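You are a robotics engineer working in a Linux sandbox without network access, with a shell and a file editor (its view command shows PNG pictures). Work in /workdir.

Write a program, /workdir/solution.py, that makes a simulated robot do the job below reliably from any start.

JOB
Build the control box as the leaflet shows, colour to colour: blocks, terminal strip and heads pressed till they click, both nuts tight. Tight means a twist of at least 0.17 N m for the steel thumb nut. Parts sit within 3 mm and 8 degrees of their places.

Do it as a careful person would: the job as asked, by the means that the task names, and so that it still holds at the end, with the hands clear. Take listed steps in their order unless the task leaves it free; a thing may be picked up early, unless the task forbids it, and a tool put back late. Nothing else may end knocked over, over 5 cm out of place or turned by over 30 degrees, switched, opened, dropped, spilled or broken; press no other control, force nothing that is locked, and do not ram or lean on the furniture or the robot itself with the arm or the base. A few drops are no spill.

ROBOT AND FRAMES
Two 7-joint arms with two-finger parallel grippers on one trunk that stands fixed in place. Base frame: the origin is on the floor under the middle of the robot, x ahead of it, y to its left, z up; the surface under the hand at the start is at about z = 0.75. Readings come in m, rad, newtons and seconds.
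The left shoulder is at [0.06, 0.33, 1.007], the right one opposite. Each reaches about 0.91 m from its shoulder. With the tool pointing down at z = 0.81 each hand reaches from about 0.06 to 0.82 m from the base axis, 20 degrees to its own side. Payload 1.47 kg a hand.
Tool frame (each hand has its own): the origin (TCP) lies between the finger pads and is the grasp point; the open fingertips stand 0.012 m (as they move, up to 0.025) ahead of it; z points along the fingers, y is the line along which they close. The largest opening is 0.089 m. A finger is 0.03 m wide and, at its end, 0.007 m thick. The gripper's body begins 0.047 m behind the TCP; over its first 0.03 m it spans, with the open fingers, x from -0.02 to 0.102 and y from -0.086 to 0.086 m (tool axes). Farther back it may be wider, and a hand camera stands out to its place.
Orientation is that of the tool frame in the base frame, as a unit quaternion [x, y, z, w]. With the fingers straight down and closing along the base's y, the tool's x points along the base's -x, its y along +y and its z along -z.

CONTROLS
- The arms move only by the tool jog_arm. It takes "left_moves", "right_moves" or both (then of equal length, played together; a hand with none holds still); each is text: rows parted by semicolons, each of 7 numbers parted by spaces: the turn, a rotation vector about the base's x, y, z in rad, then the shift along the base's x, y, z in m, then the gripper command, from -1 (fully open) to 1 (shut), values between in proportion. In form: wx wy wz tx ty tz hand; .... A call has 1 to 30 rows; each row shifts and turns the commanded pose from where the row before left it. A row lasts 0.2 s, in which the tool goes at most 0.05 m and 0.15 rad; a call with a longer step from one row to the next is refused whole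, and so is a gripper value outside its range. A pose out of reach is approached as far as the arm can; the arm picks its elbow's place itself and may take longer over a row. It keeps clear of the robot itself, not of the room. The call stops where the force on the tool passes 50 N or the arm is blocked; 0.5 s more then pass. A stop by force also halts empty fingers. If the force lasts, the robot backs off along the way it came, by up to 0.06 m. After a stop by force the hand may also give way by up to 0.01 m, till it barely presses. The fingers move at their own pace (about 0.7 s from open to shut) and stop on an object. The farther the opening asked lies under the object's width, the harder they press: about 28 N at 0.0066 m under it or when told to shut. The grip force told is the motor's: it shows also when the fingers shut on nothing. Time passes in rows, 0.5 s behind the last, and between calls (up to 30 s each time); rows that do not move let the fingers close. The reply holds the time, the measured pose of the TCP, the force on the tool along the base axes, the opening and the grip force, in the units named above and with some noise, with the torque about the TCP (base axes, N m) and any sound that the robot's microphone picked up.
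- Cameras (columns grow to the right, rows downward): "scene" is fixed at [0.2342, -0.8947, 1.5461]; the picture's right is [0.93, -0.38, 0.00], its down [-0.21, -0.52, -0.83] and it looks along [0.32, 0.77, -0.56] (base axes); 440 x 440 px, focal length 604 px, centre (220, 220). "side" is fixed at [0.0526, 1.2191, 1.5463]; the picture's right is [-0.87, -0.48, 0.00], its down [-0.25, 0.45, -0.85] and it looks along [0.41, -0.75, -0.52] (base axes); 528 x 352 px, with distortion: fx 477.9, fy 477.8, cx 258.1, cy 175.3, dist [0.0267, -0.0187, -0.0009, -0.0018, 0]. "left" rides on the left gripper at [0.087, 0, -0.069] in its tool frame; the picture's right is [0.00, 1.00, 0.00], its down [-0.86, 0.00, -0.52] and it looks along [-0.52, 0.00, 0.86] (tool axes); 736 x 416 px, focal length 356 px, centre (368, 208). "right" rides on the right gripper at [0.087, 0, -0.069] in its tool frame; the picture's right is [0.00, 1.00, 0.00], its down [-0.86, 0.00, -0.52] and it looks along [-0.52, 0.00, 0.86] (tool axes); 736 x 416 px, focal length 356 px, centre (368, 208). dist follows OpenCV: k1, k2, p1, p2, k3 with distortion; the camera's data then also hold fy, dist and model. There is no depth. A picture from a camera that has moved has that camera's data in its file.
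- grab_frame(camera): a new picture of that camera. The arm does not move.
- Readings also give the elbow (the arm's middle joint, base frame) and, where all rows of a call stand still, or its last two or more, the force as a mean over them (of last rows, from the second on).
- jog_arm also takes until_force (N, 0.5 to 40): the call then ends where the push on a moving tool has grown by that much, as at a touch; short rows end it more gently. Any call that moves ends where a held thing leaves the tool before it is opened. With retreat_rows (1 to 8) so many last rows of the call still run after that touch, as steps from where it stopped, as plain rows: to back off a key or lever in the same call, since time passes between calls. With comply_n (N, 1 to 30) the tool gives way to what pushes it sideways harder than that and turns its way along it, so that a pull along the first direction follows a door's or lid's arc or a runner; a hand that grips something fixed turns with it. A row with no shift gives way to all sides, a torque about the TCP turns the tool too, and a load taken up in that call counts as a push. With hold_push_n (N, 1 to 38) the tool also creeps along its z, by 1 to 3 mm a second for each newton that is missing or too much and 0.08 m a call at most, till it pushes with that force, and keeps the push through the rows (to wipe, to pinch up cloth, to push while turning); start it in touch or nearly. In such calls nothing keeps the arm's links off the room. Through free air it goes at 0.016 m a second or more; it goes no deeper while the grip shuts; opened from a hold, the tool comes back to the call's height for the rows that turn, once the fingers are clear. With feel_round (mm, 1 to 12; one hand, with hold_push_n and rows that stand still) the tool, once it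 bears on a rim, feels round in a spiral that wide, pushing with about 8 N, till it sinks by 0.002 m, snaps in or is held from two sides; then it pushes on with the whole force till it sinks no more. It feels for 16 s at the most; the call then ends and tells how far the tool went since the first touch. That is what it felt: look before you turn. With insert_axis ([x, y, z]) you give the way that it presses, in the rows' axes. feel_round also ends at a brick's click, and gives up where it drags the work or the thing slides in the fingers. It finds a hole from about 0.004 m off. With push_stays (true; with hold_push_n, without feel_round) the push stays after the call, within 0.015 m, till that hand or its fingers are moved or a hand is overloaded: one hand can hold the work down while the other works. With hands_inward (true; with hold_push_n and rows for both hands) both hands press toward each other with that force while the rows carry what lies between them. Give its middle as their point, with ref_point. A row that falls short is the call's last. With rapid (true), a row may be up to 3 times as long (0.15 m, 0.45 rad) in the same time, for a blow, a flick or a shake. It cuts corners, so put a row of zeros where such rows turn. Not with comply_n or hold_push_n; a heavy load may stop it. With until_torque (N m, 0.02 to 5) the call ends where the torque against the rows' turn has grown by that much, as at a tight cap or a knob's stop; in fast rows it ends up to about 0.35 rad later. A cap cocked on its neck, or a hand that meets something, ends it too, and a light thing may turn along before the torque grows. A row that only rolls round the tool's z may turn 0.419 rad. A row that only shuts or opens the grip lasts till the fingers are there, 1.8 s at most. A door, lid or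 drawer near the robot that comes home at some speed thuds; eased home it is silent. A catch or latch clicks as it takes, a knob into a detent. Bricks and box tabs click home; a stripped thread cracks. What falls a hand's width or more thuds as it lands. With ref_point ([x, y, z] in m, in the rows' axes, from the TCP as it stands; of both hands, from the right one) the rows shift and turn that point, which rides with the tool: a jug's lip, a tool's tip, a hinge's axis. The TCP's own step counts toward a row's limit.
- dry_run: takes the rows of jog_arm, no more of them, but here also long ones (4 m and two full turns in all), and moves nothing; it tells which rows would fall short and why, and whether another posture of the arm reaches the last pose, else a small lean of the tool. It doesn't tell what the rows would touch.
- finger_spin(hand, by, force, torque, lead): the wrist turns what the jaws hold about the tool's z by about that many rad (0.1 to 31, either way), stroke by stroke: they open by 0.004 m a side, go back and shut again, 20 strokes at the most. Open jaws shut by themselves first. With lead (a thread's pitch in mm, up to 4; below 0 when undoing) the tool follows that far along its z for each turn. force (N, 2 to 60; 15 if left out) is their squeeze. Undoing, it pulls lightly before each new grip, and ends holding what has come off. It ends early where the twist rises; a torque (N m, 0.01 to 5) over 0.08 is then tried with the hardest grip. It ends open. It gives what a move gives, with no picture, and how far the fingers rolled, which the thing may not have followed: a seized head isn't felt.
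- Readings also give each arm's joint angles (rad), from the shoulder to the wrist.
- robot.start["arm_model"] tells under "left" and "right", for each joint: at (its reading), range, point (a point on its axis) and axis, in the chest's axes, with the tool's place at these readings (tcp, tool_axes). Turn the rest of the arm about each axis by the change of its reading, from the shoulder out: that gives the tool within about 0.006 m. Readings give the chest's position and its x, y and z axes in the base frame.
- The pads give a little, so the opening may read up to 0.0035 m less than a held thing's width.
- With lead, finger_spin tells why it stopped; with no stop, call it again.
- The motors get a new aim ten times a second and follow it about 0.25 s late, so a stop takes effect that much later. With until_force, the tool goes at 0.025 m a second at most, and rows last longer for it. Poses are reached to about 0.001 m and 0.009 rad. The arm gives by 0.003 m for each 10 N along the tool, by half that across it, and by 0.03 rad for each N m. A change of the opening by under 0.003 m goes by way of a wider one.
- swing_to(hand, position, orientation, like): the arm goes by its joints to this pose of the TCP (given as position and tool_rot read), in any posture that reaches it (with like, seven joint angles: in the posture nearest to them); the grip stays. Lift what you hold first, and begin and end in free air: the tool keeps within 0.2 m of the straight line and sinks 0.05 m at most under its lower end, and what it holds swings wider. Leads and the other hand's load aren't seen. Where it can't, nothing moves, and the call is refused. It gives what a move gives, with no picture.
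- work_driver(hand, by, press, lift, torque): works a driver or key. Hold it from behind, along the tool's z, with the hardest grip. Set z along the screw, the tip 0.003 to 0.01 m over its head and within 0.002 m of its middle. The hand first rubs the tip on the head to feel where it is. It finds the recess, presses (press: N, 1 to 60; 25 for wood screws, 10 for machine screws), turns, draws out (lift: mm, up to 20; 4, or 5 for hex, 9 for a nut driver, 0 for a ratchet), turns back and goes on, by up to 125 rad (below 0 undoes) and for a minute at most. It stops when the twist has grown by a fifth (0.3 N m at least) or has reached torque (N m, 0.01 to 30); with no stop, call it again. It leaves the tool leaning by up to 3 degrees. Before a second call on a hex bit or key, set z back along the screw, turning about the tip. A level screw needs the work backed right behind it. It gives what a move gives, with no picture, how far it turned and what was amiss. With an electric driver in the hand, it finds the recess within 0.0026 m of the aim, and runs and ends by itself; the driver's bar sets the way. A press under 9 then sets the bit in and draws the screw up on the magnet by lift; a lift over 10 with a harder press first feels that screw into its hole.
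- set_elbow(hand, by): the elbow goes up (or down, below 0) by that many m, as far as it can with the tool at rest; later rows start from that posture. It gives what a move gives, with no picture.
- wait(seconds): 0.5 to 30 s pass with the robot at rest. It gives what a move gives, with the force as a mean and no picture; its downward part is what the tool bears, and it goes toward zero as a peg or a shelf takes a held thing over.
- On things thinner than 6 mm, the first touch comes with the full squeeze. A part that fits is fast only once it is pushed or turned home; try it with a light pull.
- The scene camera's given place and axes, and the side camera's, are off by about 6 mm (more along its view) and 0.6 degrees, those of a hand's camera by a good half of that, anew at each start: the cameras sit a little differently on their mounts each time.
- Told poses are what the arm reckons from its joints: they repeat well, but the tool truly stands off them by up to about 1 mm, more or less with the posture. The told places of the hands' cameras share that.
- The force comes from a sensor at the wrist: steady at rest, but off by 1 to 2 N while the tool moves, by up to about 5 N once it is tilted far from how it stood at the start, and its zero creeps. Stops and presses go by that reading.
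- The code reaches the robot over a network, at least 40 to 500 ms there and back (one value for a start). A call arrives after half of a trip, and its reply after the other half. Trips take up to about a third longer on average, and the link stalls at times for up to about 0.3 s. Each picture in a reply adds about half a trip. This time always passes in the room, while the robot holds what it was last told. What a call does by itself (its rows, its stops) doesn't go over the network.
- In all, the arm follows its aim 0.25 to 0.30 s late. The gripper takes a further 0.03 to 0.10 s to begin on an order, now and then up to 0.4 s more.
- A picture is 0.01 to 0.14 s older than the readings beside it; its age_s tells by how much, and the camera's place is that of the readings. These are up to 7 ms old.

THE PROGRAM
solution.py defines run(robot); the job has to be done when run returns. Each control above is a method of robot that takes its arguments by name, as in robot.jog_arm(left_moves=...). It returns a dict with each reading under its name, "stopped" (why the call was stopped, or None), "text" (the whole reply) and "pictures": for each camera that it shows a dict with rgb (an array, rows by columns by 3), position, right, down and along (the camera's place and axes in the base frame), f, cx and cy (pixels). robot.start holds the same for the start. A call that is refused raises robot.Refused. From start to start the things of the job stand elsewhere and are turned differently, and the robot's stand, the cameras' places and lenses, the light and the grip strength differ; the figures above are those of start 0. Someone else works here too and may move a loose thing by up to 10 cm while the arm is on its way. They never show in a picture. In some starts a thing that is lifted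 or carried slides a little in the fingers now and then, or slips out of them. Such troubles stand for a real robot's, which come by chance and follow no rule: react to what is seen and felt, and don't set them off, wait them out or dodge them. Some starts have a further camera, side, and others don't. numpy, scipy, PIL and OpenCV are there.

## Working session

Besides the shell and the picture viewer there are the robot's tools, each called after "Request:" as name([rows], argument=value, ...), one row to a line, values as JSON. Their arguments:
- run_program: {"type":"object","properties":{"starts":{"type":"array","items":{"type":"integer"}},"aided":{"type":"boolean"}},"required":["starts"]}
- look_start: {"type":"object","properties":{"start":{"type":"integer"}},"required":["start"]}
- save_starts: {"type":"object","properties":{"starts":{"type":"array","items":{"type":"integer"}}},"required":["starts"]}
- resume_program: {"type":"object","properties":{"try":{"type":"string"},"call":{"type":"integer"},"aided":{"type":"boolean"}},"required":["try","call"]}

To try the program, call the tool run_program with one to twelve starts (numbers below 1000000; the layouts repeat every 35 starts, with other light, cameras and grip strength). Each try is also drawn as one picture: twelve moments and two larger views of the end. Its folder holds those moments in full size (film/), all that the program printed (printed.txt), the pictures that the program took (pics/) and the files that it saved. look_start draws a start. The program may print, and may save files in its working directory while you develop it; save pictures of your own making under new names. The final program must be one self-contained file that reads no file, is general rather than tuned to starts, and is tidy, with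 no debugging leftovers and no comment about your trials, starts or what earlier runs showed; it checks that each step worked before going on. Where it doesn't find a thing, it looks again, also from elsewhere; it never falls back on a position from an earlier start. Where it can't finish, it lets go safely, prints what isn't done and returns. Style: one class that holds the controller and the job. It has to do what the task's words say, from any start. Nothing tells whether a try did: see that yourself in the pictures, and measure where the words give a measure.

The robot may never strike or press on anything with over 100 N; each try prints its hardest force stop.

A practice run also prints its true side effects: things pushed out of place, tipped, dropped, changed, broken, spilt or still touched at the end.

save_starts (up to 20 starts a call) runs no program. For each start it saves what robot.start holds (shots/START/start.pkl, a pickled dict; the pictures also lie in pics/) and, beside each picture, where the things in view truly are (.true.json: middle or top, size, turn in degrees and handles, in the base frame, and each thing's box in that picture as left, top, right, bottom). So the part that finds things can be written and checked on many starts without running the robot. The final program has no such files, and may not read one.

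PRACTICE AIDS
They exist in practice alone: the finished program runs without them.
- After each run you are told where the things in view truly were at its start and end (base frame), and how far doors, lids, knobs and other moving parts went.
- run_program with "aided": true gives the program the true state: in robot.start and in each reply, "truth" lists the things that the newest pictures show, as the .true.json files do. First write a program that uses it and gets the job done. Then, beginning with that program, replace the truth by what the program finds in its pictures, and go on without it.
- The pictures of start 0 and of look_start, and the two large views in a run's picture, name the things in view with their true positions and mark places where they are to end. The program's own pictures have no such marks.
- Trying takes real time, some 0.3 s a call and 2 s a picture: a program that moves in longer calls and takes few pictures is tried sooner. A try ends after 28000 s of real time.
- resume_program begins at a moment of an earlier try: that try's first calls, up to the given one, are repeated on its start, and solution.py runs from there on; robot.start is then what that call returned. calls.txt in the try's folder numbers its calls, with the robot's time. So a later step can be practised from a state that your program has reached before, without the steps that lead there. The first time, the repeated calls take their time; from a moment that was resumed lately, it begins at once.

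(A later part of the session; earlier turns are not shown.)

View /tmp/a.png

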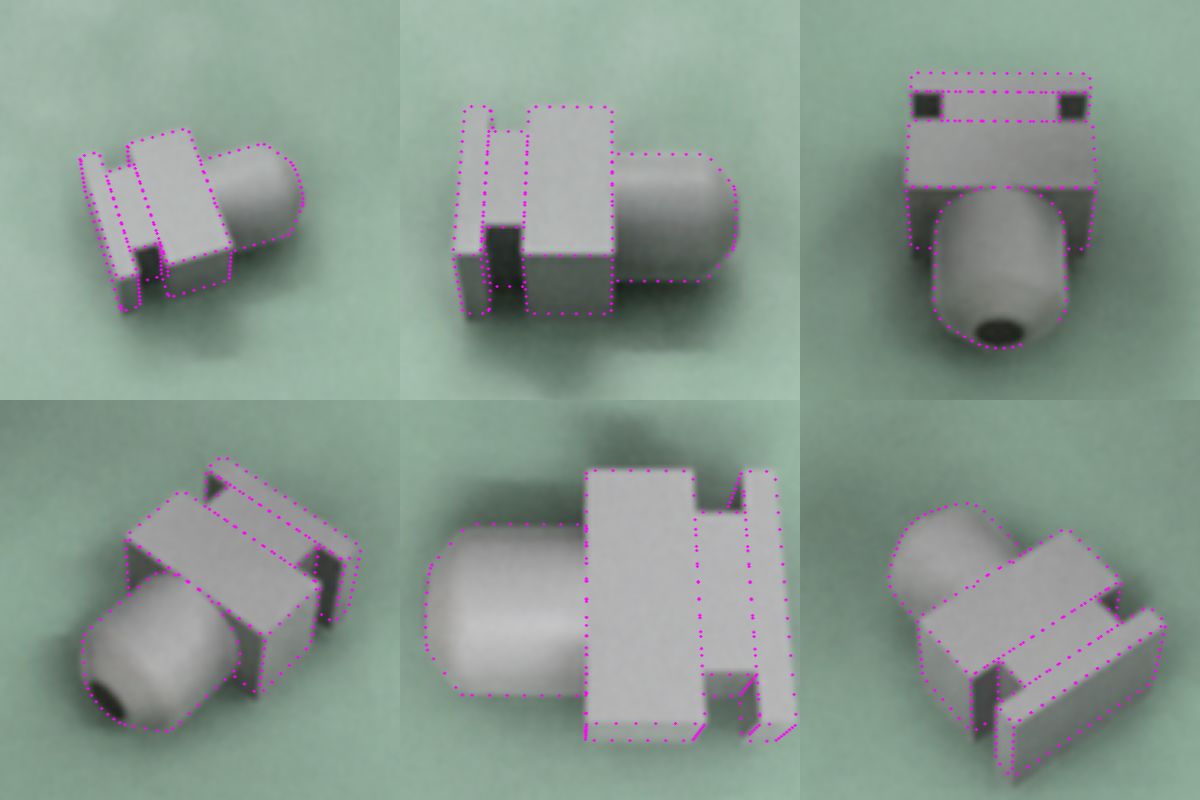

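```bash
cd /workdir && ls && cat src/a_geom.py
```

```text
lib0.py
mont.py
pics
runs
shots
solution.py
src
start0
tr.py
vw.py
"""Builds the push-button control box of the leaflet with two arms and their hand cameras.

Every part is a small mesh. Parts are found by colour, and their poses are measured by
fitting the meshes' edges to the hand cameras' pictures: on the table, in the fingers and
on the box. Poses are 4 x 4 matrices in metres; the meshes are written down in millimetres.
"""
from types import SimpleNamespace as Record

import cv2
import numpy as np
from scipy import ndimage
from scipy.spatial.transform import Rotation

MM = 0.001
TABLE = 0.75
HANDS = ("left", "right")
UP = np.array([0.0, 0.0, 1.0])


# ---------------------------------------------------------------- poses

def wrap(angle):
    return (angle + np.pi) % (2 * np.pi) - np.pi


def unit(v):
    return v / np.maximum(np.linalg.norm(v, axis=-1, keepdims=True), 1e-12)


def shift(x=0.0, y=0.0, z=0.0):
    pose = np.eye(4)
    pose[:3, 3] = x, y, z
    return pose


def turn(x=0.0, y=0.0, z=0.0):
    pose = np.eye(4)
    pose[:3, :3] = cv2.Rodrigues(np.array([x, y, z], float))[0]
    return pose


def inverse(pose):
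    back = np.eye(4)
    back[:3, :3] = pose[:3, :3].T
    back[:3, 3] = -pose[:3, 3] @ pose[:3, :3]
    return back


def carry(pose, points):
    return np.asarray(points) @ pose[:3, :3].T + pose[:3, 3]


def heading(pose):
    """Direction of the pose's x axis on the table, taken from its level y axis."""
    return np.arctan2(-pose[0, 1], pose[1, 1])


def tilt(pose):
    return np.arccos(np.clip(pose[2, 2], -1, 1))


def step_between(a, b):
    """Turn and shift, along the axes that both poses are given in, that lead from a to b."""
    return np.r_[Rotation.from_matrix(b[:3, :3] @ a[:3, :3].T).as_rotvec(), b[:3, 3] - a[:3, 3]]


def stepped(pose, step):
    moved = turn(*step[:3]) @ pose
    moved[:3, 3] = pose[:3, 3] + step[3:]
    return moved


# ---------------------------------------------------------------- meshes

MAT, BLACK, GREY, RED, GREEN, BLUE, ORANGE, YELLOW, STEEL, ANY = range(10)


def loft(rings, colour, place=np.eye(4)):
    """A closed surface through rings of corners (mm), with sample points along its edges."""
    rings = carry(place, np.array(rings, float)) * MM
    ahead = np.roll(rings, -1, axis=1)
    quads = np.stack([rings[:-1], ahead[:-1], ahead[1:], rings[1:]], axis=2)
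    normals = unit(np.cross(quads[:, :, 2] - quads[:, :, 0], quads[:, :, 3] - quads[:, :, 1]))
    start = np.concatenate([rings[:-1], rings[:-1]]).reshape(-1, 3)
    run = np.concatenate([ahead[:-1], rings[1:]]).reshape(-1, 3) - start
    one = np.concatenate([normals, normals]).reshape(-1, 3)
    other = np.concatenate([np.roll(normals, 1, 0), np.roll(normals, 1, 1)]).reshape(-1, 3)
    length = np.linalg.norm(run, axis=1)
    count = np.ceil(length / np.clip(length / 60, 1.6 * MM, None) - 0.4).clip(1).astype(int)
    count[(length < 0.1 * MM) | ((one * other).sum(1) > 0.9999)] = 0
    edge = np.repeat(np.arange(len(count)), count)
    along = np.concatenate([(np.arange(n) + 0.5) / max(n, 1) for n in count])
    return Record(quads=quads.reshape(-1, 4, 3), normals=normals.reshape(-1, 3),
                  colours=np.full(normals.size // 3, colour),
                  points=start[edge] + run[edge] * along[:, None], tangents=unit(run[edge]),
                  sides=np.stack([one[edge], other[edge]], axis=1))


def turned(profile, colour, place=np.eye(4), corners=32):
    """A body of revolution from its (radius, height) profile."""
    angles = np.arange(corners) * 2 * np.pi / corners
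    circle = np.c_[np.cos(angles), np.sin(angles), np.zeros(corners)]
    return loft([circle * r + UP * z for r, z in profile], colour, place)


def boxed(profile, colour, place=np.eye(4)):
    """A body with oblong sections from its (length, width, height) profile."""
    square = np.array([[1, 1, 0], [-1, 1, 0], [-1, -1, 0], [1, -1, 0]]) / 2
    return loft([square * [x, y, 0] + UP * z for x, y, z in profile], colour, place)


def brick(x, y, low, high, colour, place=np.eye(4)):
    return boxed([(0, 0, low), (x, y, low), (x, y, high), (0, 0, high)], colour, place)


def fence(x, y, wall, low, high, colour, place=np.eye(4)):
    inner = x - 2 * wall, y - 2 * wall
    return boxed([(*inner, low), (x, y, low), (x, y, high), (*inner, high), (*inner, low)],
                 colour, place)


def tube(inner, outer, low, high, colour, place=np.eye(4), corners=32):
    return turned([(inner, low), (outer, low), (outer, high), (inner, high), (inner, low)],
                  colour, place, corners)


def joined(*meshes):
    return Record(**{key: np.concatenate([getattr(m, key) for m in meshes]) for key in vars(meshes[0])})
```

```bash
cd /workdir && cat src/c_vision.py && cat lib0.py && cat vw.py && cat tr.py && cat mont.py
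```

```text
# ---------------------------------------------------------------- pictures

def pixels_of(view, points):
    """Pixels of points given in the camera's frame."""
    return points[..., :2] / np.maximum(points[..., 2:], 1e-4) * view.focal + view.centre


def rays_of(view, pixels):
    return np.c_[(pixels - view.centre) / view.focal, np.ones(len(pixels))]


def in_picture(view, pixels, margin=0):
    size = np.array(view.image.shape[1::-1])
    return ((pixels >= margin) & (pixels <= size - 1 - margin)).all(-1)


def facing(view, bodies):
    """The faces of (mesh, pose) bodies that the camera may see, in the camera's frame."""
    back = inverse(view.pose)
    quads = np.concatenate([carry(back @ pose, mesh.quads) for mesh, pose in bodies])
    normals = np.concatenate([mesh.normals @ (back @ pose)[:3, :3].T for mesh, pose in bodies])
    colours = np.concatenate([mesh.colours for mesh, _ in bodies])
    owners = np.concatenate([np.full(len(mesh.colours), i) for i, (mesh, _) in enumerate(bodies)])
    offsets = (normals * quads[:, 0]).sum(1)
    keep = (offsets < 0) & (quads[:, :, 2].min(1) > 0.005)
    return Record(corners=pixels_of(view, quads[keep]), normals=normals[keep], offsets=offsets[keep],
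                  colours=colours[keep], owners=owners[keep])


def cast(view, faces, pixels):
    """Depth, colour and body number of the nearest face at each pixel."""
    depth, colour, owner = np.full(len(pixels), np.inf), np.full(len(pixels), ANY), np.full(len(pixels), -1)
    if not len(pixels):
        return depth, colour, owner
    low, high = faces.corners.min(1), faces.corners.max(1)
    near = np.flatnonzero(((high >= pixels.min(0)) & (low <= pixels.max(0))).all(1))
    u, v = pixels[:, :1], pixels[:, 1:]
    ray, face = np.nonzero((u >= low[near, 0]) & (u <= high[near, 0]) & (v >= low[near, 1]) & (v <= high[near, 1]))
    face = near[face]
    a = faces.corners[face] - pixels[ray, None]
    b = np.roll(a, -1, axis=1)
    inside = (a[..., 0] * b[..., 1] - a[..., 1] * b[..., 0] <= 1e-9).all(1)
    ray, face = ray[inside], face[inside]
    hit = faces.offsets[face] / np.minimum((faces.normals[face] * rays_of(view, pixels[ray])).sum(1), -1e-9)
    order = np.argsort(-hit)
    ray, face = ray[order], face[order]
    depth[ray], colour[ray], owner[ray] = hit[order], faces.colours[face], faces.owners[face]
    return depth, colour, owner


def make_view(picture, mount):
    """A picture balanced on the bench mat's colour, with a colour class for each pixel."""
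    told = np.eye(4)
    told[:3, :3] = Rotation.from_matrix(np.c_[picture["right"], picture["down"], picture["along"]]).as_matrix()
    told[:3, 3] = picture["position"]
    raw = np.asarray(picture["rgb"], np.float32)
    coarse = cv2.GaussianBlur(raw, (0, 0), 2.0)[::4, ::4].reshape(-1, 3) + 1
    red, blue = np.log(coarse[:, [0, 2]] / coarse[:, 1:2]).T
    mat = (red < -0.13) & (red > -0.5) & (blue < 0.0) & (blue > -0.4) & (coarse[:, 1] > 50)
    gain = MAT_RGB / np.median(coarse[mat], axis=0) if mat.sum() > 100 else np.ones(3)
    image = raw * gain.astype(np.float32)
    return Record(told=told, pose=told @ mount, focal=picture["f"],
                  centre=np.array([picture["cx"], picture["cy"]]) - 0.5,
                  image=cv2.GaussianBlur(image, (0, 0), 0.6), classes=classify(cv2.GaussianBlur(image, (0, 0), 0.8)))


def classify(image):
    hue, saturation, value = np.moveaxis(cv2.cvtColor(image, cv2.COLOR_RGB2HSV), 2, 0)
    vivid = saturation * value / (value + 12)
    greenish = (image[..., 1] - 0.6 * image[..., 0] - 0.4 * image[..., 2]) / (value + 5)
    classes = np.where(greenish > 0.105, MAT, GREY).astype(np.uint8)
    classes[value < np.where(classes == MAT, 58, 80)] = BLACK
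    for colour, low, high, least in ((RED, -40, 15.5, 0.33), (ORANGE, 15.5, 33, 0.4), (YELLOW, 33, 70, 0.4),
                                     (GREEN, 100, 165, 0.36), (BLUE, 195, 250, 0.3)):
        classes[((hue - low) % 360 < high - low) & (vivid > least)] = colour
    return classes


def visible_edges(view, bodies, most=500):
    """The first body's edge points that the camera sees, with the colours expected on both sides."""
    mesh, pose = bodies[0]
    local = inverse(view.pose) @ pose
    points = carry(local, mesh.points)
    sides = mesh.sides @ local[:3, :3].T
    front = (sides * points[:, None]).sum(2) < 0
    outline = front[:, 0] != front[:, 1]
    crease = front.all(1) & ((sides[:, 0] * sides[:, 1]).sum(1) < 0.3)
    pixels = pixels_of(view, points)
    index = np.flatnonzero((outline | crease) & in_picture(view, pixels, 4) & (points[:, 2] > 0.02))
    index = index[::len(index) // (2 * most) + 1]
    pixels, points = pixels[index], points[index]
    along = unit(pixels_of(view, points + mesh.tangents[index] @ local[:3, :3].T * 1e-4) - pixels)
    across = along[:, ::-1] * [1, -1]
    outward = pixels_of(view, points + sides[index].sum(1) * 1e-4) - pixels
    across[(across * outward).sum(1) < 0] *= -1
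    probes = np.concatenate([pixels + across * d for d in (-0.02, -1.5, 0.4, 2.5)])
    depth, colour, owner = (a.reshape(4, -1) for a in cast(view, facing(view, bodies), probes))
    keep = (depth[0] > points[:, 2] - 0.7 * MM) & (owner[1] == 0)
    keep &= (owner[3] == 0) | (depth[3] > points[:, 2] - 3 * MM)
    keep &= (colour[1] != ANY) & (colour[2] == colour[3]) & (colour[0] == colour[1])
    return Record(points=mesh.points[index[keep]], pixels=pixels[keep], across=across[keep],
                  inner=colour[1, keep], outer=colour[3, keep])


def match_edges(view, bodies, reach):
    """Looks across each visible edge, up to reach pixels each way, for the edge in the picture."""
    edges = visible_edges(view, bodies)
    count = len(edges.points)
    if not count:
        return Record(**vars(edges), found=edges.pixels, weight=np.zeros(0), border=np.zeros(0, bool))
    steps = np.arange(-reach - 3, reach + 3.1, 0.5)
    lines = (edges.pixels[:, None] + edges.across[:, None] * steps[:, None]).astype(np.float32)
    along = (edges.across[:, None, ::-1] * [1, -1]).astype(np.float32)
    profile = sum(cv2.remap(view.image, lines + along * d, None, cv2.INTER_CUBIC, borderMode=cv2.BORDER_REPLICATE)
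                  for d in (-1, 0, 1)) / 3
    classes = cv2.remap(view.classes, lines, None, cv2.INTER_NEAREST, borderMode=cv2.BORDER_REPLICATE)
    slope = np.linalg.norm(np.gradient(profile, 0.5, axis=1), axis=2)
    like = ndimage.uniform_filter1d(LOOKS_LIKE[edges.inner[:, None], classes], 3, axis=1)
    same = ndimage.uniform_filter1d((edges.inner[:, None] == classes) * 1.0, 3, axis=1)
    border = edges.inner != edges.outer
    beyond = np.where(border[:, None], 1 - np.roll(same, -5, axis=1), np.roll(like, -3, axis=1))
    fitting = np.roll(like, 3, axis=1) * beyond
    peak = (slope >= np.roll(slope, 1, axis=1)) & (slope > np.roll(slope, -1, axis=1)) & (abs(steps) <= reach)
    clear = np.clip((slope - 2.0) / 6.0, 0, 1) * fitting * peak
    best = np.argmax(clear * slope ** 0.7 * np.exp(-0.7 * (steps / reach) ** 2), axis=1).clip(1, len(steps) - 2)
    row = np.arange(count)
    before, top, after = (slope[row, best + d] for d in (-1, 0, 1))
    offset = steps[best] + 0.25 * np.clip((after - before) / np.maximum(2 * top - before - after, 1e-6), -1, 1)
    return Record(**vars(edges), found=edges.pixels + edges.across * offset[:, None],
                  weight=clear[row, best] * np.where(border, 1.0, 0.4), border=border)


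def edge_errors(view, pose, edges):
    """Pixel errors of matched edges, the edge points and the errors' gradients, in the camera's frame."""
    points = carry(inverse(view.pose) @ pose, edges.points)
    errors = ((pixels_of(view, points) - edges.found) * edges.across).sum(1)
    gradient = np.c_[edges.across, -(edges.across * points[:, :2]).sum(1) / points[:, 2]]
    return errors, points, gradient * view.focal / points[:, 2:]
import numpy as np, cv2, pickle
from scipy.spatial.transform import Rotation as Rot
np.set_printoptions(precision=4,suppress=True,linewidth=200)
FLIP=np.diag([1.,-1.,-1.])
def rot(v): return Rot.from_rotvec(v).as_matrix()
def Rz(a): return rot([0,0,a])
def Ry(a): return rot([0,a,0])
def Rx(a): return rot([a,0,0])
def wrap(a): return (a+np.pi)%(2*np.pi)-np.pi
def down(yaw,lean=0.): return Rz(yaw)@Ry(-lean)@FLIP   # yaw: direction of tool x (camera side)
SH={'left':np.array([.06,.33]),'right':np.array([.06,-.33])}
class B:
    def __init__(s,robot):
        s.r=robot; s.last=robot.start; s.g={h:(1 if robot.start[h+'_finger_force']>5 else s.cmd(robot.start[h+'_finger_gap'])) for h in SH}; s.n=0
    def cmd(s,gap): return float(np.clip(1-2*gap/0.089,-1,1))
    def pose(s,h): return np.array(s.last[h+'_position']),Rot.from_quat(s.last[h+'_tool_rot']).as_matrix()
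    def show(s,h,tag):
        L=s.last
        extra={k:v for k,v in L.items() if not(k.startswith(('left','right','chest')) or k in('text','truth','pictures','t','stopped'))}
        print(tag,h[0],'t',L['t'],L[h+'_position'],'F',L[h+'_ft_force'],'T',L[h+'_torque'],'gap',L[h+'_finger_gap'],L[h+'_finger_force'],L['stopped'] or '',extra or '')
    def jog(s,h,rows,tag='jog',**k):
        t=';'.join(' '.join('%.6f'%v for v in (list(r)+[s.g[h]])[:7]) for r in rows)
        s.last=s.r.jog_arm(**{h+'_moves':t},**k); s.show(h,tag)
        return s.last
    def shift(s,h,d,n=1,still=0,tag='shift',**k):
        return s.jog(h,[[0,0,0,*(np.array(d)/n)]]*n+[[0]*6]*still,tag,**k)
    def grip(s,h,gap):
        s.g[h]=s.cmd(gap); return s.jog(h,[[0]*6]*2,'grip %.4f'%gap)
    def move(s,h,p,yaw=None,lean=0.,gap=None,**k):
        p0,R0=s.pose(h); p=np.array(p,float)
        y0=np.arctan2(R0[0,1],-R0[1,1])
        if yaw is None: yaw=y0
        if gap is not None: s.g[h]=s.cmd(gap)
        az=lambda q:np.arctan2(*(q[:2]-SH[h])[::-1])
        j7=s.last[h+'_joint angles'][6]*(1 if h=='left' else -1)
        y0=az(p0)+j7+wrap(y0-az(p0)-j7); y1=az(p)+wrap(yaw-az(p))
        if abs(wrap(y1-y0))<0.05 and abs(y0-az(p))<3.3: y1=y0+wrap(y1-y0)
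        e0=Rot.from_matrix(down(y0).T@R0).as_rotvec(); e1=Rot.from_matrix(down(0).T@down(0,lean)).as_rotvec()
        n=max(1,int(np.ceil(max((abs(y1-y0)+np.linalg.norm(e1-e0))/0.14,np.linalg.norm(p-p0)/0.045))))
        Rs=[down(y0+(y1-y0)*i/n)@rot(e0+(e1-e0)*i/n) for i in range(n+1)]
        rows=[[*Rot.from_matrix(Rs[i+1]@Rs[i].T).as_rotvec(),*((p-p0)/n)] for i in range(n)]+[[0]*6]
        for i in range(0,len(rows),30): s.jog(h,rows[i:i+30],'move %s'%p,**k)
        print('    q',s.last[h+'_joint angles'],'rot err',Rot.from_matrix(s.pose(h)[1]@Rs[-1].T).as_rotvec())
        return s.last
    def snap(s,h,tag):
        r=s.r.grab_frame(camera=h); c=r['pictures'][h]
        pickle.dump(dict(cam=c,hand=h,tag=tag,read={k:v for k,v in s.last.items() if k not in('pictures','text')},truth=r.get('truth')),open('v%03d_%s.pkl'%(s.n,tag),'wb')); s.n+=1
        return c
import pickle,glob,numpy as np,cv2
from scipy.spatial.transform import Rotation as Rot
np.set_printoptions(precision=4,suppress=True,linewidth=200)
def load(run,pat='*'):
    return [dict(pickle.load(open(f,'rb')),file=f) for f in sorted(glob.glob(f'/workdir/runs/{run}*/v*_{pat}.pkl'))]
def proj(c,P):
    P=np.atleast_2d(P)-c['position'];z=P@c['along']
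    return np.c_[c['cx']+c['f']*(P@c['right'])/z,c['cy']+c['f']*(P@c['down'])/z]
def crop(c,P,half,size,gain=1.5):
    u,v=proj(c,P)[0];k=size/(2*half)
    M=np.array([[-k,0,size/2+k*u],[0,-k,size/2+k*v]])
    return np.clip(cv2.warpAffine(c['rgb'],M,(size,size),flags=cv2.INTER_CUBIC)*gain,0,255).astype(np.uint8)
def sheet(ims,cols,out='/tmp/a.png'):
    h=max(i.shape[0] for i in ims);w=max(i.shape[1] for i in ims)
    W=np.zeros((h*((len(ims)+cols-1)//cols),w*cols,3),np.uint8)
    for k,i in enumerate(ims): W[h*(k//cols):h*(k//cols)+i.shape[0],w*(k%cols):w*(k%cols)+i.shape[1]]=i
    cv2.imwrite(out,W[:,:,::-1])
import json,glob,pickle
import numpy as np
def truth(s):
    out=[]
    for f in sorted(glob.glob(f'shots/{s}/pics/*.true.json')):
        for t in json.load(open(f))['things']:
            if not any(o['name']==t['name'] and o['centre']==t['centre'] for o in out): out.append(t)
    return out
if __name__=='__main__':
  for s in range(35):
    T=truth(s)
    d=pickle.load(open(f'shots/{s}/start.pkl','rb'))
    print('---',s,len(T),d['left_position'],d['right_position'],d['chest position'],'side' in d)
    if s<4:
      for t in T: print('  ',{k:v for k,v in t.items() if k!='box'})
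    else:
      for t in T:
        if 'box' in t['name']: print('  ',t['name'],t['centre'],t['size'],t['yaw'],t['foot_top_z'])
import sys
from PIL import Image, ImageDraw
# usage: mont.py out cols scale rot files...
out,cols,scale,rot=sys.argv[1],int(sys.argv[2]),float(sys.argv[3]),int(sys.argv[4])
ims=[]
for f in sys.argv[5:]:
    im=Image.open(f).convert('RGB').rotate(rot)
    im=im.resize((int(im.width*scale),int(im.height*scale)),Image.LANCZOS)
    ImageDraw.Draw(im).text((3,3),'/'.join(f.split('/')[-3:]),fill=(255,255,0))
    ims.append(im)
w=max(i.width for i in ims);h=max(i.height for i in ims)
W=Image.new('RGB',(w*cols,h*((len(ims)+cols-1)//cols)))
for k,i in enumerate(ims): W.paste(i,(w*(k%cols),h*(k//cols)))
W.save(out)
```

```bash
cd /workdir && cat /tmp/dims.py; echo ------; cat /tmp/dims2.py; echo -----; cat /tmp/fing.py; echo -----; cat /tmp/fing2.py
```

```text
import sys; sys.path.insert(0,'/workdir')
from vw import *
exec(open('src/a_geom.py').read());exec(open('src/c_vision.py').read())
MAT_RGB=np.array([117.,150,128])
LOOKS_LIKE=np.eye(10);LOOKS_LIKE[ANY]=1;LOOKS_LIKE[STEEL,[MAT,BLACK,GREY]]=.4,.4,1;LOOKS_LIKE[GREY,[MAT,BLACK]]=.3;LOOKS_LIKE[BLACK,[MAT,GREY]]=.1,.6
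LOOKS_LIKE[ORANGE,[RED,YELLOW]]=.3;LOOKS_LIKE[[RED,YELLOW],ORANGE]=.3;LOOKS_LIKE[GREEN,MAT]=.15
def overlay(view,bodies,P,half,size,reach=3):
    k=size/(2*half);u,v=pixels_of(view,carry(inverse(view.pose),P))
    M=np.array([[-k,0,size/2+k*u],[0,-k,size/2+k*v]])
    im=(255*np.clip(cv2.warpAffine(view.image,M,(size,size),flags=cv2.INTER_CUBIC)/255,0,1)**.7).astype(np.uint8)
    e=visible_edges(view,bodies)
    for p in e.pixels: cv2.circle(im,tuple(np.round(M@[*p,1]*16).astype(int)),14,(255,0,255),-1,cv2.LINE_AA,4)
    return im
def base(d):
    return joined(fence(240,58,d['wall'],0,d['h'],BLACK),brick(235,53,0,d['floor'],BLACK),
      *[fence(d['fx']+dx,d['fy']+dy,d['fw'],d['floor'],d['fh'],c,shift(x*d['pitch'])) for x,c,dx,dy in((-1,RED,0,0),(0,GREEN,0,0),(1,BLUE,0,0),(.5,ORANGE,-6,4))],
      *[turned([(0,3),(d['sr'],3),(d['sr'],d['sh']),(0,d['sh'])],STEEL,shift(s*d['sx']),16) for s in(-1,1)])
def cover(d):
    return joined(brick(d['L'],d['W'],0,d['h'],YELLOW),*[tube(d['ri'],d['ro'],d['h'],d['H'],c,shift(x*d['pitch'])) for x,c in((-1,RED),(0,GREEN),(1,BLUE))],
      *[turned([(0,d['h']),(d['hr'],d['h']),(d['hr'],d['h']+.05),(0,d['h']+.05)],ANY if 0 else STEEL,shift(s*d['sx']),16) for s in(-1,1)])
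def bundle(items,mounts,fixm=False,reaches=(14,8,4,3,2,2,2)):
    # items: dict(fn,d,free,pose,views[(view,hand)])
    for reach in reaches:
        cols={};n=0
        for h in mounts: cols[h]=n;n+=6
        for it in items: it['c']=n;n+=3+len(it['free'])
        for it in items:
            it['vc']=[]
            for _ in it['views']: it['vc'].append(n);n+=3
            it.setdefault('vo',np.zeros((len(it['views']),3)))
        Js=[];rs=[];ws=[];prior=np.full(n,1e-6);x0=np.zeros(n)
        if fixm: prior[:6*len(mounts)]=1e14
        for it in items:
            m=it['fn'](it['d']);dP=[]
            for k in it['free']:
                m2=it['fn']({**it['d'],k:it['d'][k]+1e-5});dP.append((m2.points-m.points)/1e-5 if len(m2.points)==len(m.points) else m.points*0)
            prior[it['c']+3:it['c']+3+len(it['free'])]=1e4 if reach>8 else 3
            key={p.tobytes():i for i,p in enumerate(m.points)}
            for j,(view,h) in enumerate(it['views']):
                view.pose=shift(*it['vo'][j])@view.told@mounts[h];e=match_edges(view,[(m,it['pose'])],reach)
                r,X,g=edge_errors(view,it['pose'],e);idx=[key[p.tobytes()] for p in e.points]
                J=np.zeros((len(r),n));J[:,cols[h]:cols[h]+6]=-np.c_[np.cross(X,g),g]
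                gw=g@view.pose[:3,:3].T;arm=e.points@it['pose'][:3,:3].T
                J[:,it['c']:it['c']+3]=np.c_[np.cross(arm,gw)[:,2],gw[:,:2]];prior[it['c']]=it.get('yawp',1)
                for k,D in enumerate(dP): J[:,it['c']+3+k]=(gw*(D[idx]@it['pose'][:3,:3].T)).sum(1)
                c=it['vc'][j];J[:,c:c+3]=-gw;prior[c:c+3]=it.get('vp',1e8);x0[c:c+3]=it['vo'][j]
                Js.append(J);rs.append(r);ws.append(e.weight)
        J,r,w=map(np.concatenate,(Js,rs,ws));x=np.zeros(n)
        for s in (reach,reach/2,reach/4,reach/5):
            W=w/(1+((r+J@x)/s)**2);x=-np.linalg.solve(J.T@(J*W[:,None])+np.diag(prior),J.T@(W*r)+prior*x0)
        for h in mounts: mounts[h]=mounts[h]@stepped(np.eye(4),x[cols[h]:cols[h]+6])
        for it in items:
            c=it['c'];it['pose']=stepped(it['pose'],np.array([0,0,x[c],x[c+1],x[c+2],0]))
            for k,nm in enumerate(it['free']): it['d'][nm]+=x[c+3+k]
            for j,c in enumerate(it['vc']): it['vo'][j]+=x[c:c+3]
    print('med res',np.median(abs(r+J@x)[w>.2]),(w>.2).mean())
    for it in items: print(it['fn'].__name__,it['pose'][:3,3],np.degrees(heading(it['pose'])).round(2),{k:round(float(v),2) for k,v in it['d'].items()})
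V=load('004')
def views(*tags): return [(make_view(v['cam'],np.eye(4)),v['hand']) for v in V if v['tag'] in tags]
if __name__=='__main__':
    mounts={'left':np.eye(4)}
    d=dict(wall=3.01,h=18.01,floor=3.01,fx=26.01,fy=34.01,fw=2.01,fh=9.02,pitch=50,sr=3,sh=63,sx=96)
    B=dict(fn=base,d=d,free=list(d),pose=shift(.61,.149,.75)@turn(z=np.radians(-77)),views=views('base','notch'),vp=3e7)
    bundle([B],mounts);print(step_between(np.eye(4),mounts['left']),B['vo']*1000)
    d=dict(L=240,W=58,h=32,ri=8,ro=12,H=50,pitch=50,hr=3.5,sx=96)
    C=dict(fn=cover,d=d,free=list(d),pose=shift(.712,.534,.75)@turn(z=np.radians(72)),views=views('cover'))
    bundle([C],mounts,True)
    pickle.dump(mounts,open('/tmp/mounts.pkl','wb'))
    sheet([overlay(B['views'][i][0],[(base(B['d']),B['pose'])],carry(B['pose'],p),90,720) for i,p in((3,[.02,0,.01]),(8,[.09,0,.025]),(7,[.09,0,.025]))]+[overlay(C['views'][0][0],[(cover(C['d']),C['pose'])],carry(C['pose'],[.075,0,.03]),90,720)],2)
------
exec(open('/tmp/dims.py').read().split("if __name__")[0])
def gland(d):
    a,b,c,e,w,n=d['x0'],d['x1'],d['x2'],d['x3'],d['w'],d['n']
    half=[(e,w),(c,w),(c,n),(b,n),(b,w),(a,w)];o=half+[(x,-y) for x,y in half[::-1]]
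    mid=[(x,0) for x,y in o]
    return joined(loft([[(*p,z) for p in r] for r,z in((mid,0),(o,0),(o,d['h']),(mid,d['h']))],GREY),
      turned([(0,e),(d['r'],e),(d['r'],d['x4']),(d['r2'],d['x5']),(0,d['x5'])],GREY,shift(z=d['zc'])@turn(y=np.pi/2),24))
def block(d): return brick(d['x'],d['y'],0,d['h'],GREEN)
def strip(d): return brick(d['x'],d['y'],0,d['h'],ORANGE)
def nut(d): return tube(d['ri'],d['r'],0,d['h'],STEEL)
def collar(d): return tube(d['ri'],d['r'],0,d['h'],BLACK)
def plunger(d): return turned([(0,0),(d['r0'],0),(d['r'],2),(d['r'],d['h']-1),(d['r']-1,d['h']),(0,d['h'])],GREY)
def green(d): return turned([(0,0),(d['r0'],0),(d['r'],d['h']),(0,d['h'])],GREEN)
def blue(d): return turned([(0,0),(d['r'],0)]+[(d['r']*np.cos(a),d['h0']+(d['h']-d['h0'])*np.sin(a)) for a in np.linspace(0,np.pi/2,6)],BLUE)
def mush(d): return turned([(0,0),(d['r0'],0),(d['r0'],d['h0']-2),(d['r'],d['h0']),(d['r'],d['h1']),(14,d['h']-1),(0,d['h'])],RED)
def lamp(d): return joined(turned([(0,0),(d['r0'],0),(d['r'],2),(d['r'],d['h0']),(0,d['h0'])],STEEL),turned([(0,d['h0']),(d['r1'],d['h0']),(d['r1'],d['h1']),(d['r2'],d['h']-2),(0,d['h'])],YELLOW))
mounts=pickle.load(open('/tmp/mounts.pkl','rb'));mounts['right']=np.eye(4)
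def item(fn,xy,yaw,fixed=(),**d):
    d={k:v+.013 for k,v in d.items()}
    return dict(fn=fn,d=d,free=[k for k in d if k not in fixed],pose=shift(*xy,.75)@turn(z=np.radians(yaw or 0)),views=views(fn.__name__),yawp=1 if yaw else 1e9)
L=[item(gland,(.573,.341),18,('x0',),x0=-16.5,x1=-13.5,x2=-9,x3=2,w=11,n=7,h=16,r=7.5,x4=14,r2=5,x5=16.5,zc=8),
 item(block,(.471,.113),69,x=20,y=28,h=35),item(strip,(.718,.349),101,x=14,y=32,h=31),item(nut,(.485,.216),0,ri=3,r=12,h=12)]
R=[item(collar,(.633,-.23),0,('r',),ri=13,r=20,h=8),item(plunger,(.429,-.023),0,r0=6,r=7,h=40),item(green,(.475,.04),0,r0=15,r=15,h=24),item(blue,(.427,-.185),0,r=15,h0=20,h=33),
 item(mush,(.495,-.091),0,('r','h'),r0=15,h0=22,r=20,h1=30,h=34),item(lamp,(.621,-.137),0,('h',),r0=6,r=7,h0=26,r1=7,h1=34,r2=5,h=40)]
if __name__=='__main__':
    bundle(L,mounts,True);bundle(R,mounts);print(step_between(np.eye(4),mounts['right']))
    pickle.dump(mounts,open('/tmp/mounts2.pkl','wb'))
    ims=[overlay(it['views'][-1][0],[(it['fn'](it['d']),it['pose'])],carry(it['pose'],[0,0,.013]),65,380) for it in L+R]
    F=views('fing')
    for i,u in ((0,545),(6,368)):
        im=F[i][0].image[226:416,u-95:u+95];ims.append((255*np.clip(cv2.resize(im,None,fx=2,fy=2,interpolation=cv2.INTER_CUBIC)/160,0,1)**.6).astype(np.uint8))
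    sheet(ims,4)
    # finger outline on planes
    for (view,h),v in zip(F,[v for v in V if v['tag']=='fing']):
        g=v['read']['left_finger_gap']
        T=np.eye(4);T[:3,:3]=Rot.from_quat(v['read']['left_tool_rot']).as_matrix();T[:3,3]=[0.4504, 0.4498, 0.8802]
        C=inverse(T)@view.told@mounts['left']
        m=(view.image[...,1]<95).astype(np.uint8);m[:225]=0;m[:,:364]=0
        cs=max(cv2.findContours(m,cv2.RETR_EXTERNAL,cv2.CHAIN_APPROX_NONE)[0],key=cv2.contourArea)
        if g in(0.0889,0.0279,0.0):
          print('gap',g)
          for p in cv2.approxPolyDP(cs,1.5,True)[:,0]:
            r=C[:3,:3]@rays_of(view,p[None]*1.)[0];o=C[:3,3];tip=.012+np.sqrt(.055**2-(g/2-.009)**2)-.04204
            print(p,*[np.round((o+r*t-[0,g/2,tip])*1000,1) for t in((.015-o[0])/r[0],(g/2-o[1])/r[1])])
-----
exec(open('/tmp/dims.py').read().split("V=load")[0])
V=load('005')
A=np.arcsin(0.5172)
CAMERA=np.eye(4);CAMERA[:3,:3]=np.c_[[0,1,0],[-np.cos(A),0,-np.sin(A)],[-np.sin(A),0,np.cos(A)]];CAMERA[:3,3]=-CAMERA[:3,:3]@[0,.03835,.1043]
print(CAMERA)
def base(d):
    return joined(fence(240,58,d['wall'],0,d['h'],BLACK),brick(235,53,0,d['floor'],BLACK),
      *[fence(d['fx']+dx,d['fy']+dy,d['fw'],d['floor'],d['fh'],c,shift(x*52)) for x,c,dx,dy in((-1,RED,0,0),(0,GREEN,0,0),(1,BLUE,0,0),(.5,ORANGE,-6,4))],
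      *[turned([(0,3),(3,3),(3,d['sh']-1),(2.2,d['sh']),(0,d['sh'])],STEEL,shift(s*d['sx']),16) for s in(-1,1)],brick(5,16,3,21.5,ANY,shift(118.5)))
if __name__=='__main__':
 for mode in (0,1):
  out=[]
  for k in range(8):
    W=V[8*k:8*k+8];t=[t for t in W[0]['truth'] if t['name']=='control box base'][0];h=W[0]['hand'];vs=[]
    for v in W:
        view=make_view(v['cam'],np.eye(4))
        if mode: view.told[:3,3]=np.array(v['read'][h+'_position'])-view.told[:3,:3]@[0,.03835,.1043]
        vs.append((view,h))
    d=dict(wall=3.01,h=20.01,floor=4.01,fx=26.51,fy=34.51,fw=2.51,fh=12.02,sh=60,sx=97);mounts={h:np.eye(4)}
    B=dict(fn=base,d=d,free=['sh','sx','fh','floor','fw','fx','fy'],pose=shift(*t['centre'][:2],.75)@turn(z=np.radians(t['yaw'])),views=vs,vp=1e7)
    bundle([B],mounts);print('   ',step_between(np.eye(4),mounts[h])*1000,B['vo'].std(0)*1000);out.append(mounts[h])
  pickle.dump(out,open(f'/tmp/m{mode}.pkl','wb'))
-----
exec(open('/tmp/fing.py').read().split("if __name__")[0])
def fingers(d,gap):
    gap=gap*1000
    tip=d['z0']+np.sqrt(55**2-(gap/2-d['y0'])**2)-55
    out=[]
    for side in (0,np.pi):
        at=turn(z=side)@shift(0,gap/2*d['gs'],tip)
        a,b,c=d['pw'],d['pz'],d['pc']
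        o=[(a,-38),(a,b-c),(a-.3*c,b-.3*c),(a-c,b),(c-a,b),(.3*c-a,b-.3*c),(-a,b-c),(-a,-38)]
        pad=loft([[(x*k,y,-20+(z+20)*k) for x,z in o] for k,y in((0,d['y1']),(1,d['y1']),(1,d['py']),(0,d['py']))],BLACK,at)
        out+=[pad,brick(2*d['w'],d['y2']-d['y1'],-40,0,BLACK,at@shift(y=(d['y1']+d['y2'])/2)),brick(2*d['rw'],d['y3']-5,-45,d['rz'],BLACK,at@shift(y=(5+d['y3'])/2)),
            brick(34,30,-62,-36,ANY,at@shift(y=14))]
    return joined(*out)
mounts=pickle.load(open('/tmp/m0.pkl','rb'));m0=[m.copy() for m in mounts]
views=[make_view(v['cam'],np.eye(4)) for v in V];gaps=[v['read'][v['hand']+'_finger_gap'] for v in V]
d=dict(z0=25,y0=9,gs=1,pw=14.5,pz=-1.5,pc=2.2,py=0,y1=2,y2=6,w=15,rw=6,y3=13,rz=-10)
free=[k for k in d if k not in ("gs","y0")];sc=np.array([.01 if k=='gs' else 1 for k in free])
for reach in (8,5,3,2,2,2):
    n=48+len(free);Js=[];rs=[];ws=[]
    for i,(view,gap) in enumerate(zip(views,gaps)):
        m=fingers(d,gap);view.pose=CAMERA@mounts[i//8];e=match_edges(view,[(m,np.eye(4))],reach)
        r,X,g=edge_errors(view,np.eye(4),e);key={p.tobytes():j for j,p in enumerate(m.points)};idx=[key[p.tobytes()] for p in e.points]
        J=np.zeros((len(r),n));J[:,i//8*6:i//8*6+6]=-np.c_[np.cross(X,g),g];gw=g@view.pose[:3,:3].T
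        for k,nm in enumerate(free):
            m2=fingers({**d,nm:d[nm]+1e-6},gap)
            if len(m2.points)==len(m.points): J[:,48+k]=(gw*(m2.points-m.points)[idx]/1e-6).sum(1)
        Js.append(J);rs.append(r);ws.append(e.weight)
    J,r,w=map(np.concatenate,(Js,rs,ws));x=np.zeros(n)
    prior=np.r_[np.tile([1/.0015**2]*3+[1/.0005**2]*3,8)*3,1/sc**2];x0=np.r_[np.concatenate([step_between(a,b) for a,b in zip(m0,mounts)]),np.zeros(len(free))]
    for s in (reach,reach/2,reach/4,reach/5):
        W=w/(1+((r+J@x)/s)**2);x=-np.linalg.solve(J.T@(J*W[:,None])+np.diag(prior),J.T@(W*r)+prior*x0)
    for k in range(8): mounts[k]=mounts[k]@stepped(np.eye(4),x[6*k:6*k+6])
    for k,nm in enumerate(free): d[nm]+=x[48+k]
print(np.median(abs(r+J@x)[w>.2]),{k:round(float(v),3) for k,v in d.items()})
for a,b in zip(m0,mounts): print(step_between(a,b)*1000, (CAMERA@b@inverse(CAMERA@a)@[0,0,.03,1])[:3]*1000-[0,0,30])
pickle.dump((d,mounts),open('/tmp/m2.pkl','wb'))
sheet([overlay(views[i],[(fingers(d,gaps[i]),np.eye(4))],[0,s*(gaps[i]/2+.008),.008],60,480) for i,s in((0,1),(18,1),(20,-1),(35,-1),(49,1),(54,1))],3)
def calib(vs):
    mount=np.eye(4)
    for reach in (24,12,6,3,2,2):
        Js=[];rs=[];ws=[]
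        for view,gap in vs:
            view.pose=CAMERA@mount;e=match_edges(view,[(fingers(d,gap),np.eye(4))],reach);r,X,g=edge_errors(view,np.eye(4),e)
            Js.append(-np.c_[np.cross(X,g),g]);rs.append(r);ws.append(e.weight)
        J,r,w=map(np.concatenate,(Js,rs,ws));x=np.zeros(6);prior=np.array([1/.006**2]*3+[1/.004**2]*3)*reach
        for s in (reach,reach/2,reach/4,reach/5):
            W=w/(1+((r+J@x)/s)**2);x=-np.linalg.solve(J.T@(J*W[:,None])+np.diag(prior),J.T@(W*r)+prior*step_between(np.eye(4),mount))
        mount=mount@stepped(np.eye(4),x)
    return mount
for k in range(8):
    b=calib([(views[8*k+i],gaps[8*k+i]) for i in (0,3,4,5)]);a=m0[k]
    print(step_between(a,b)*1000, (CAMERA@b@inverse(CAMERA@a)@[0,0,.03,1])[:3]*1000-[0,0,30])
V4=load('004')
pickle.dump({h:calib([(make_view(v['cam'],np.eye(4)),v['read'][h+'_finger_gap']) for v in V4 if v['hand']==h]) for h in HANDS},open('/tmp/mounts3.pkl','wb'))
```

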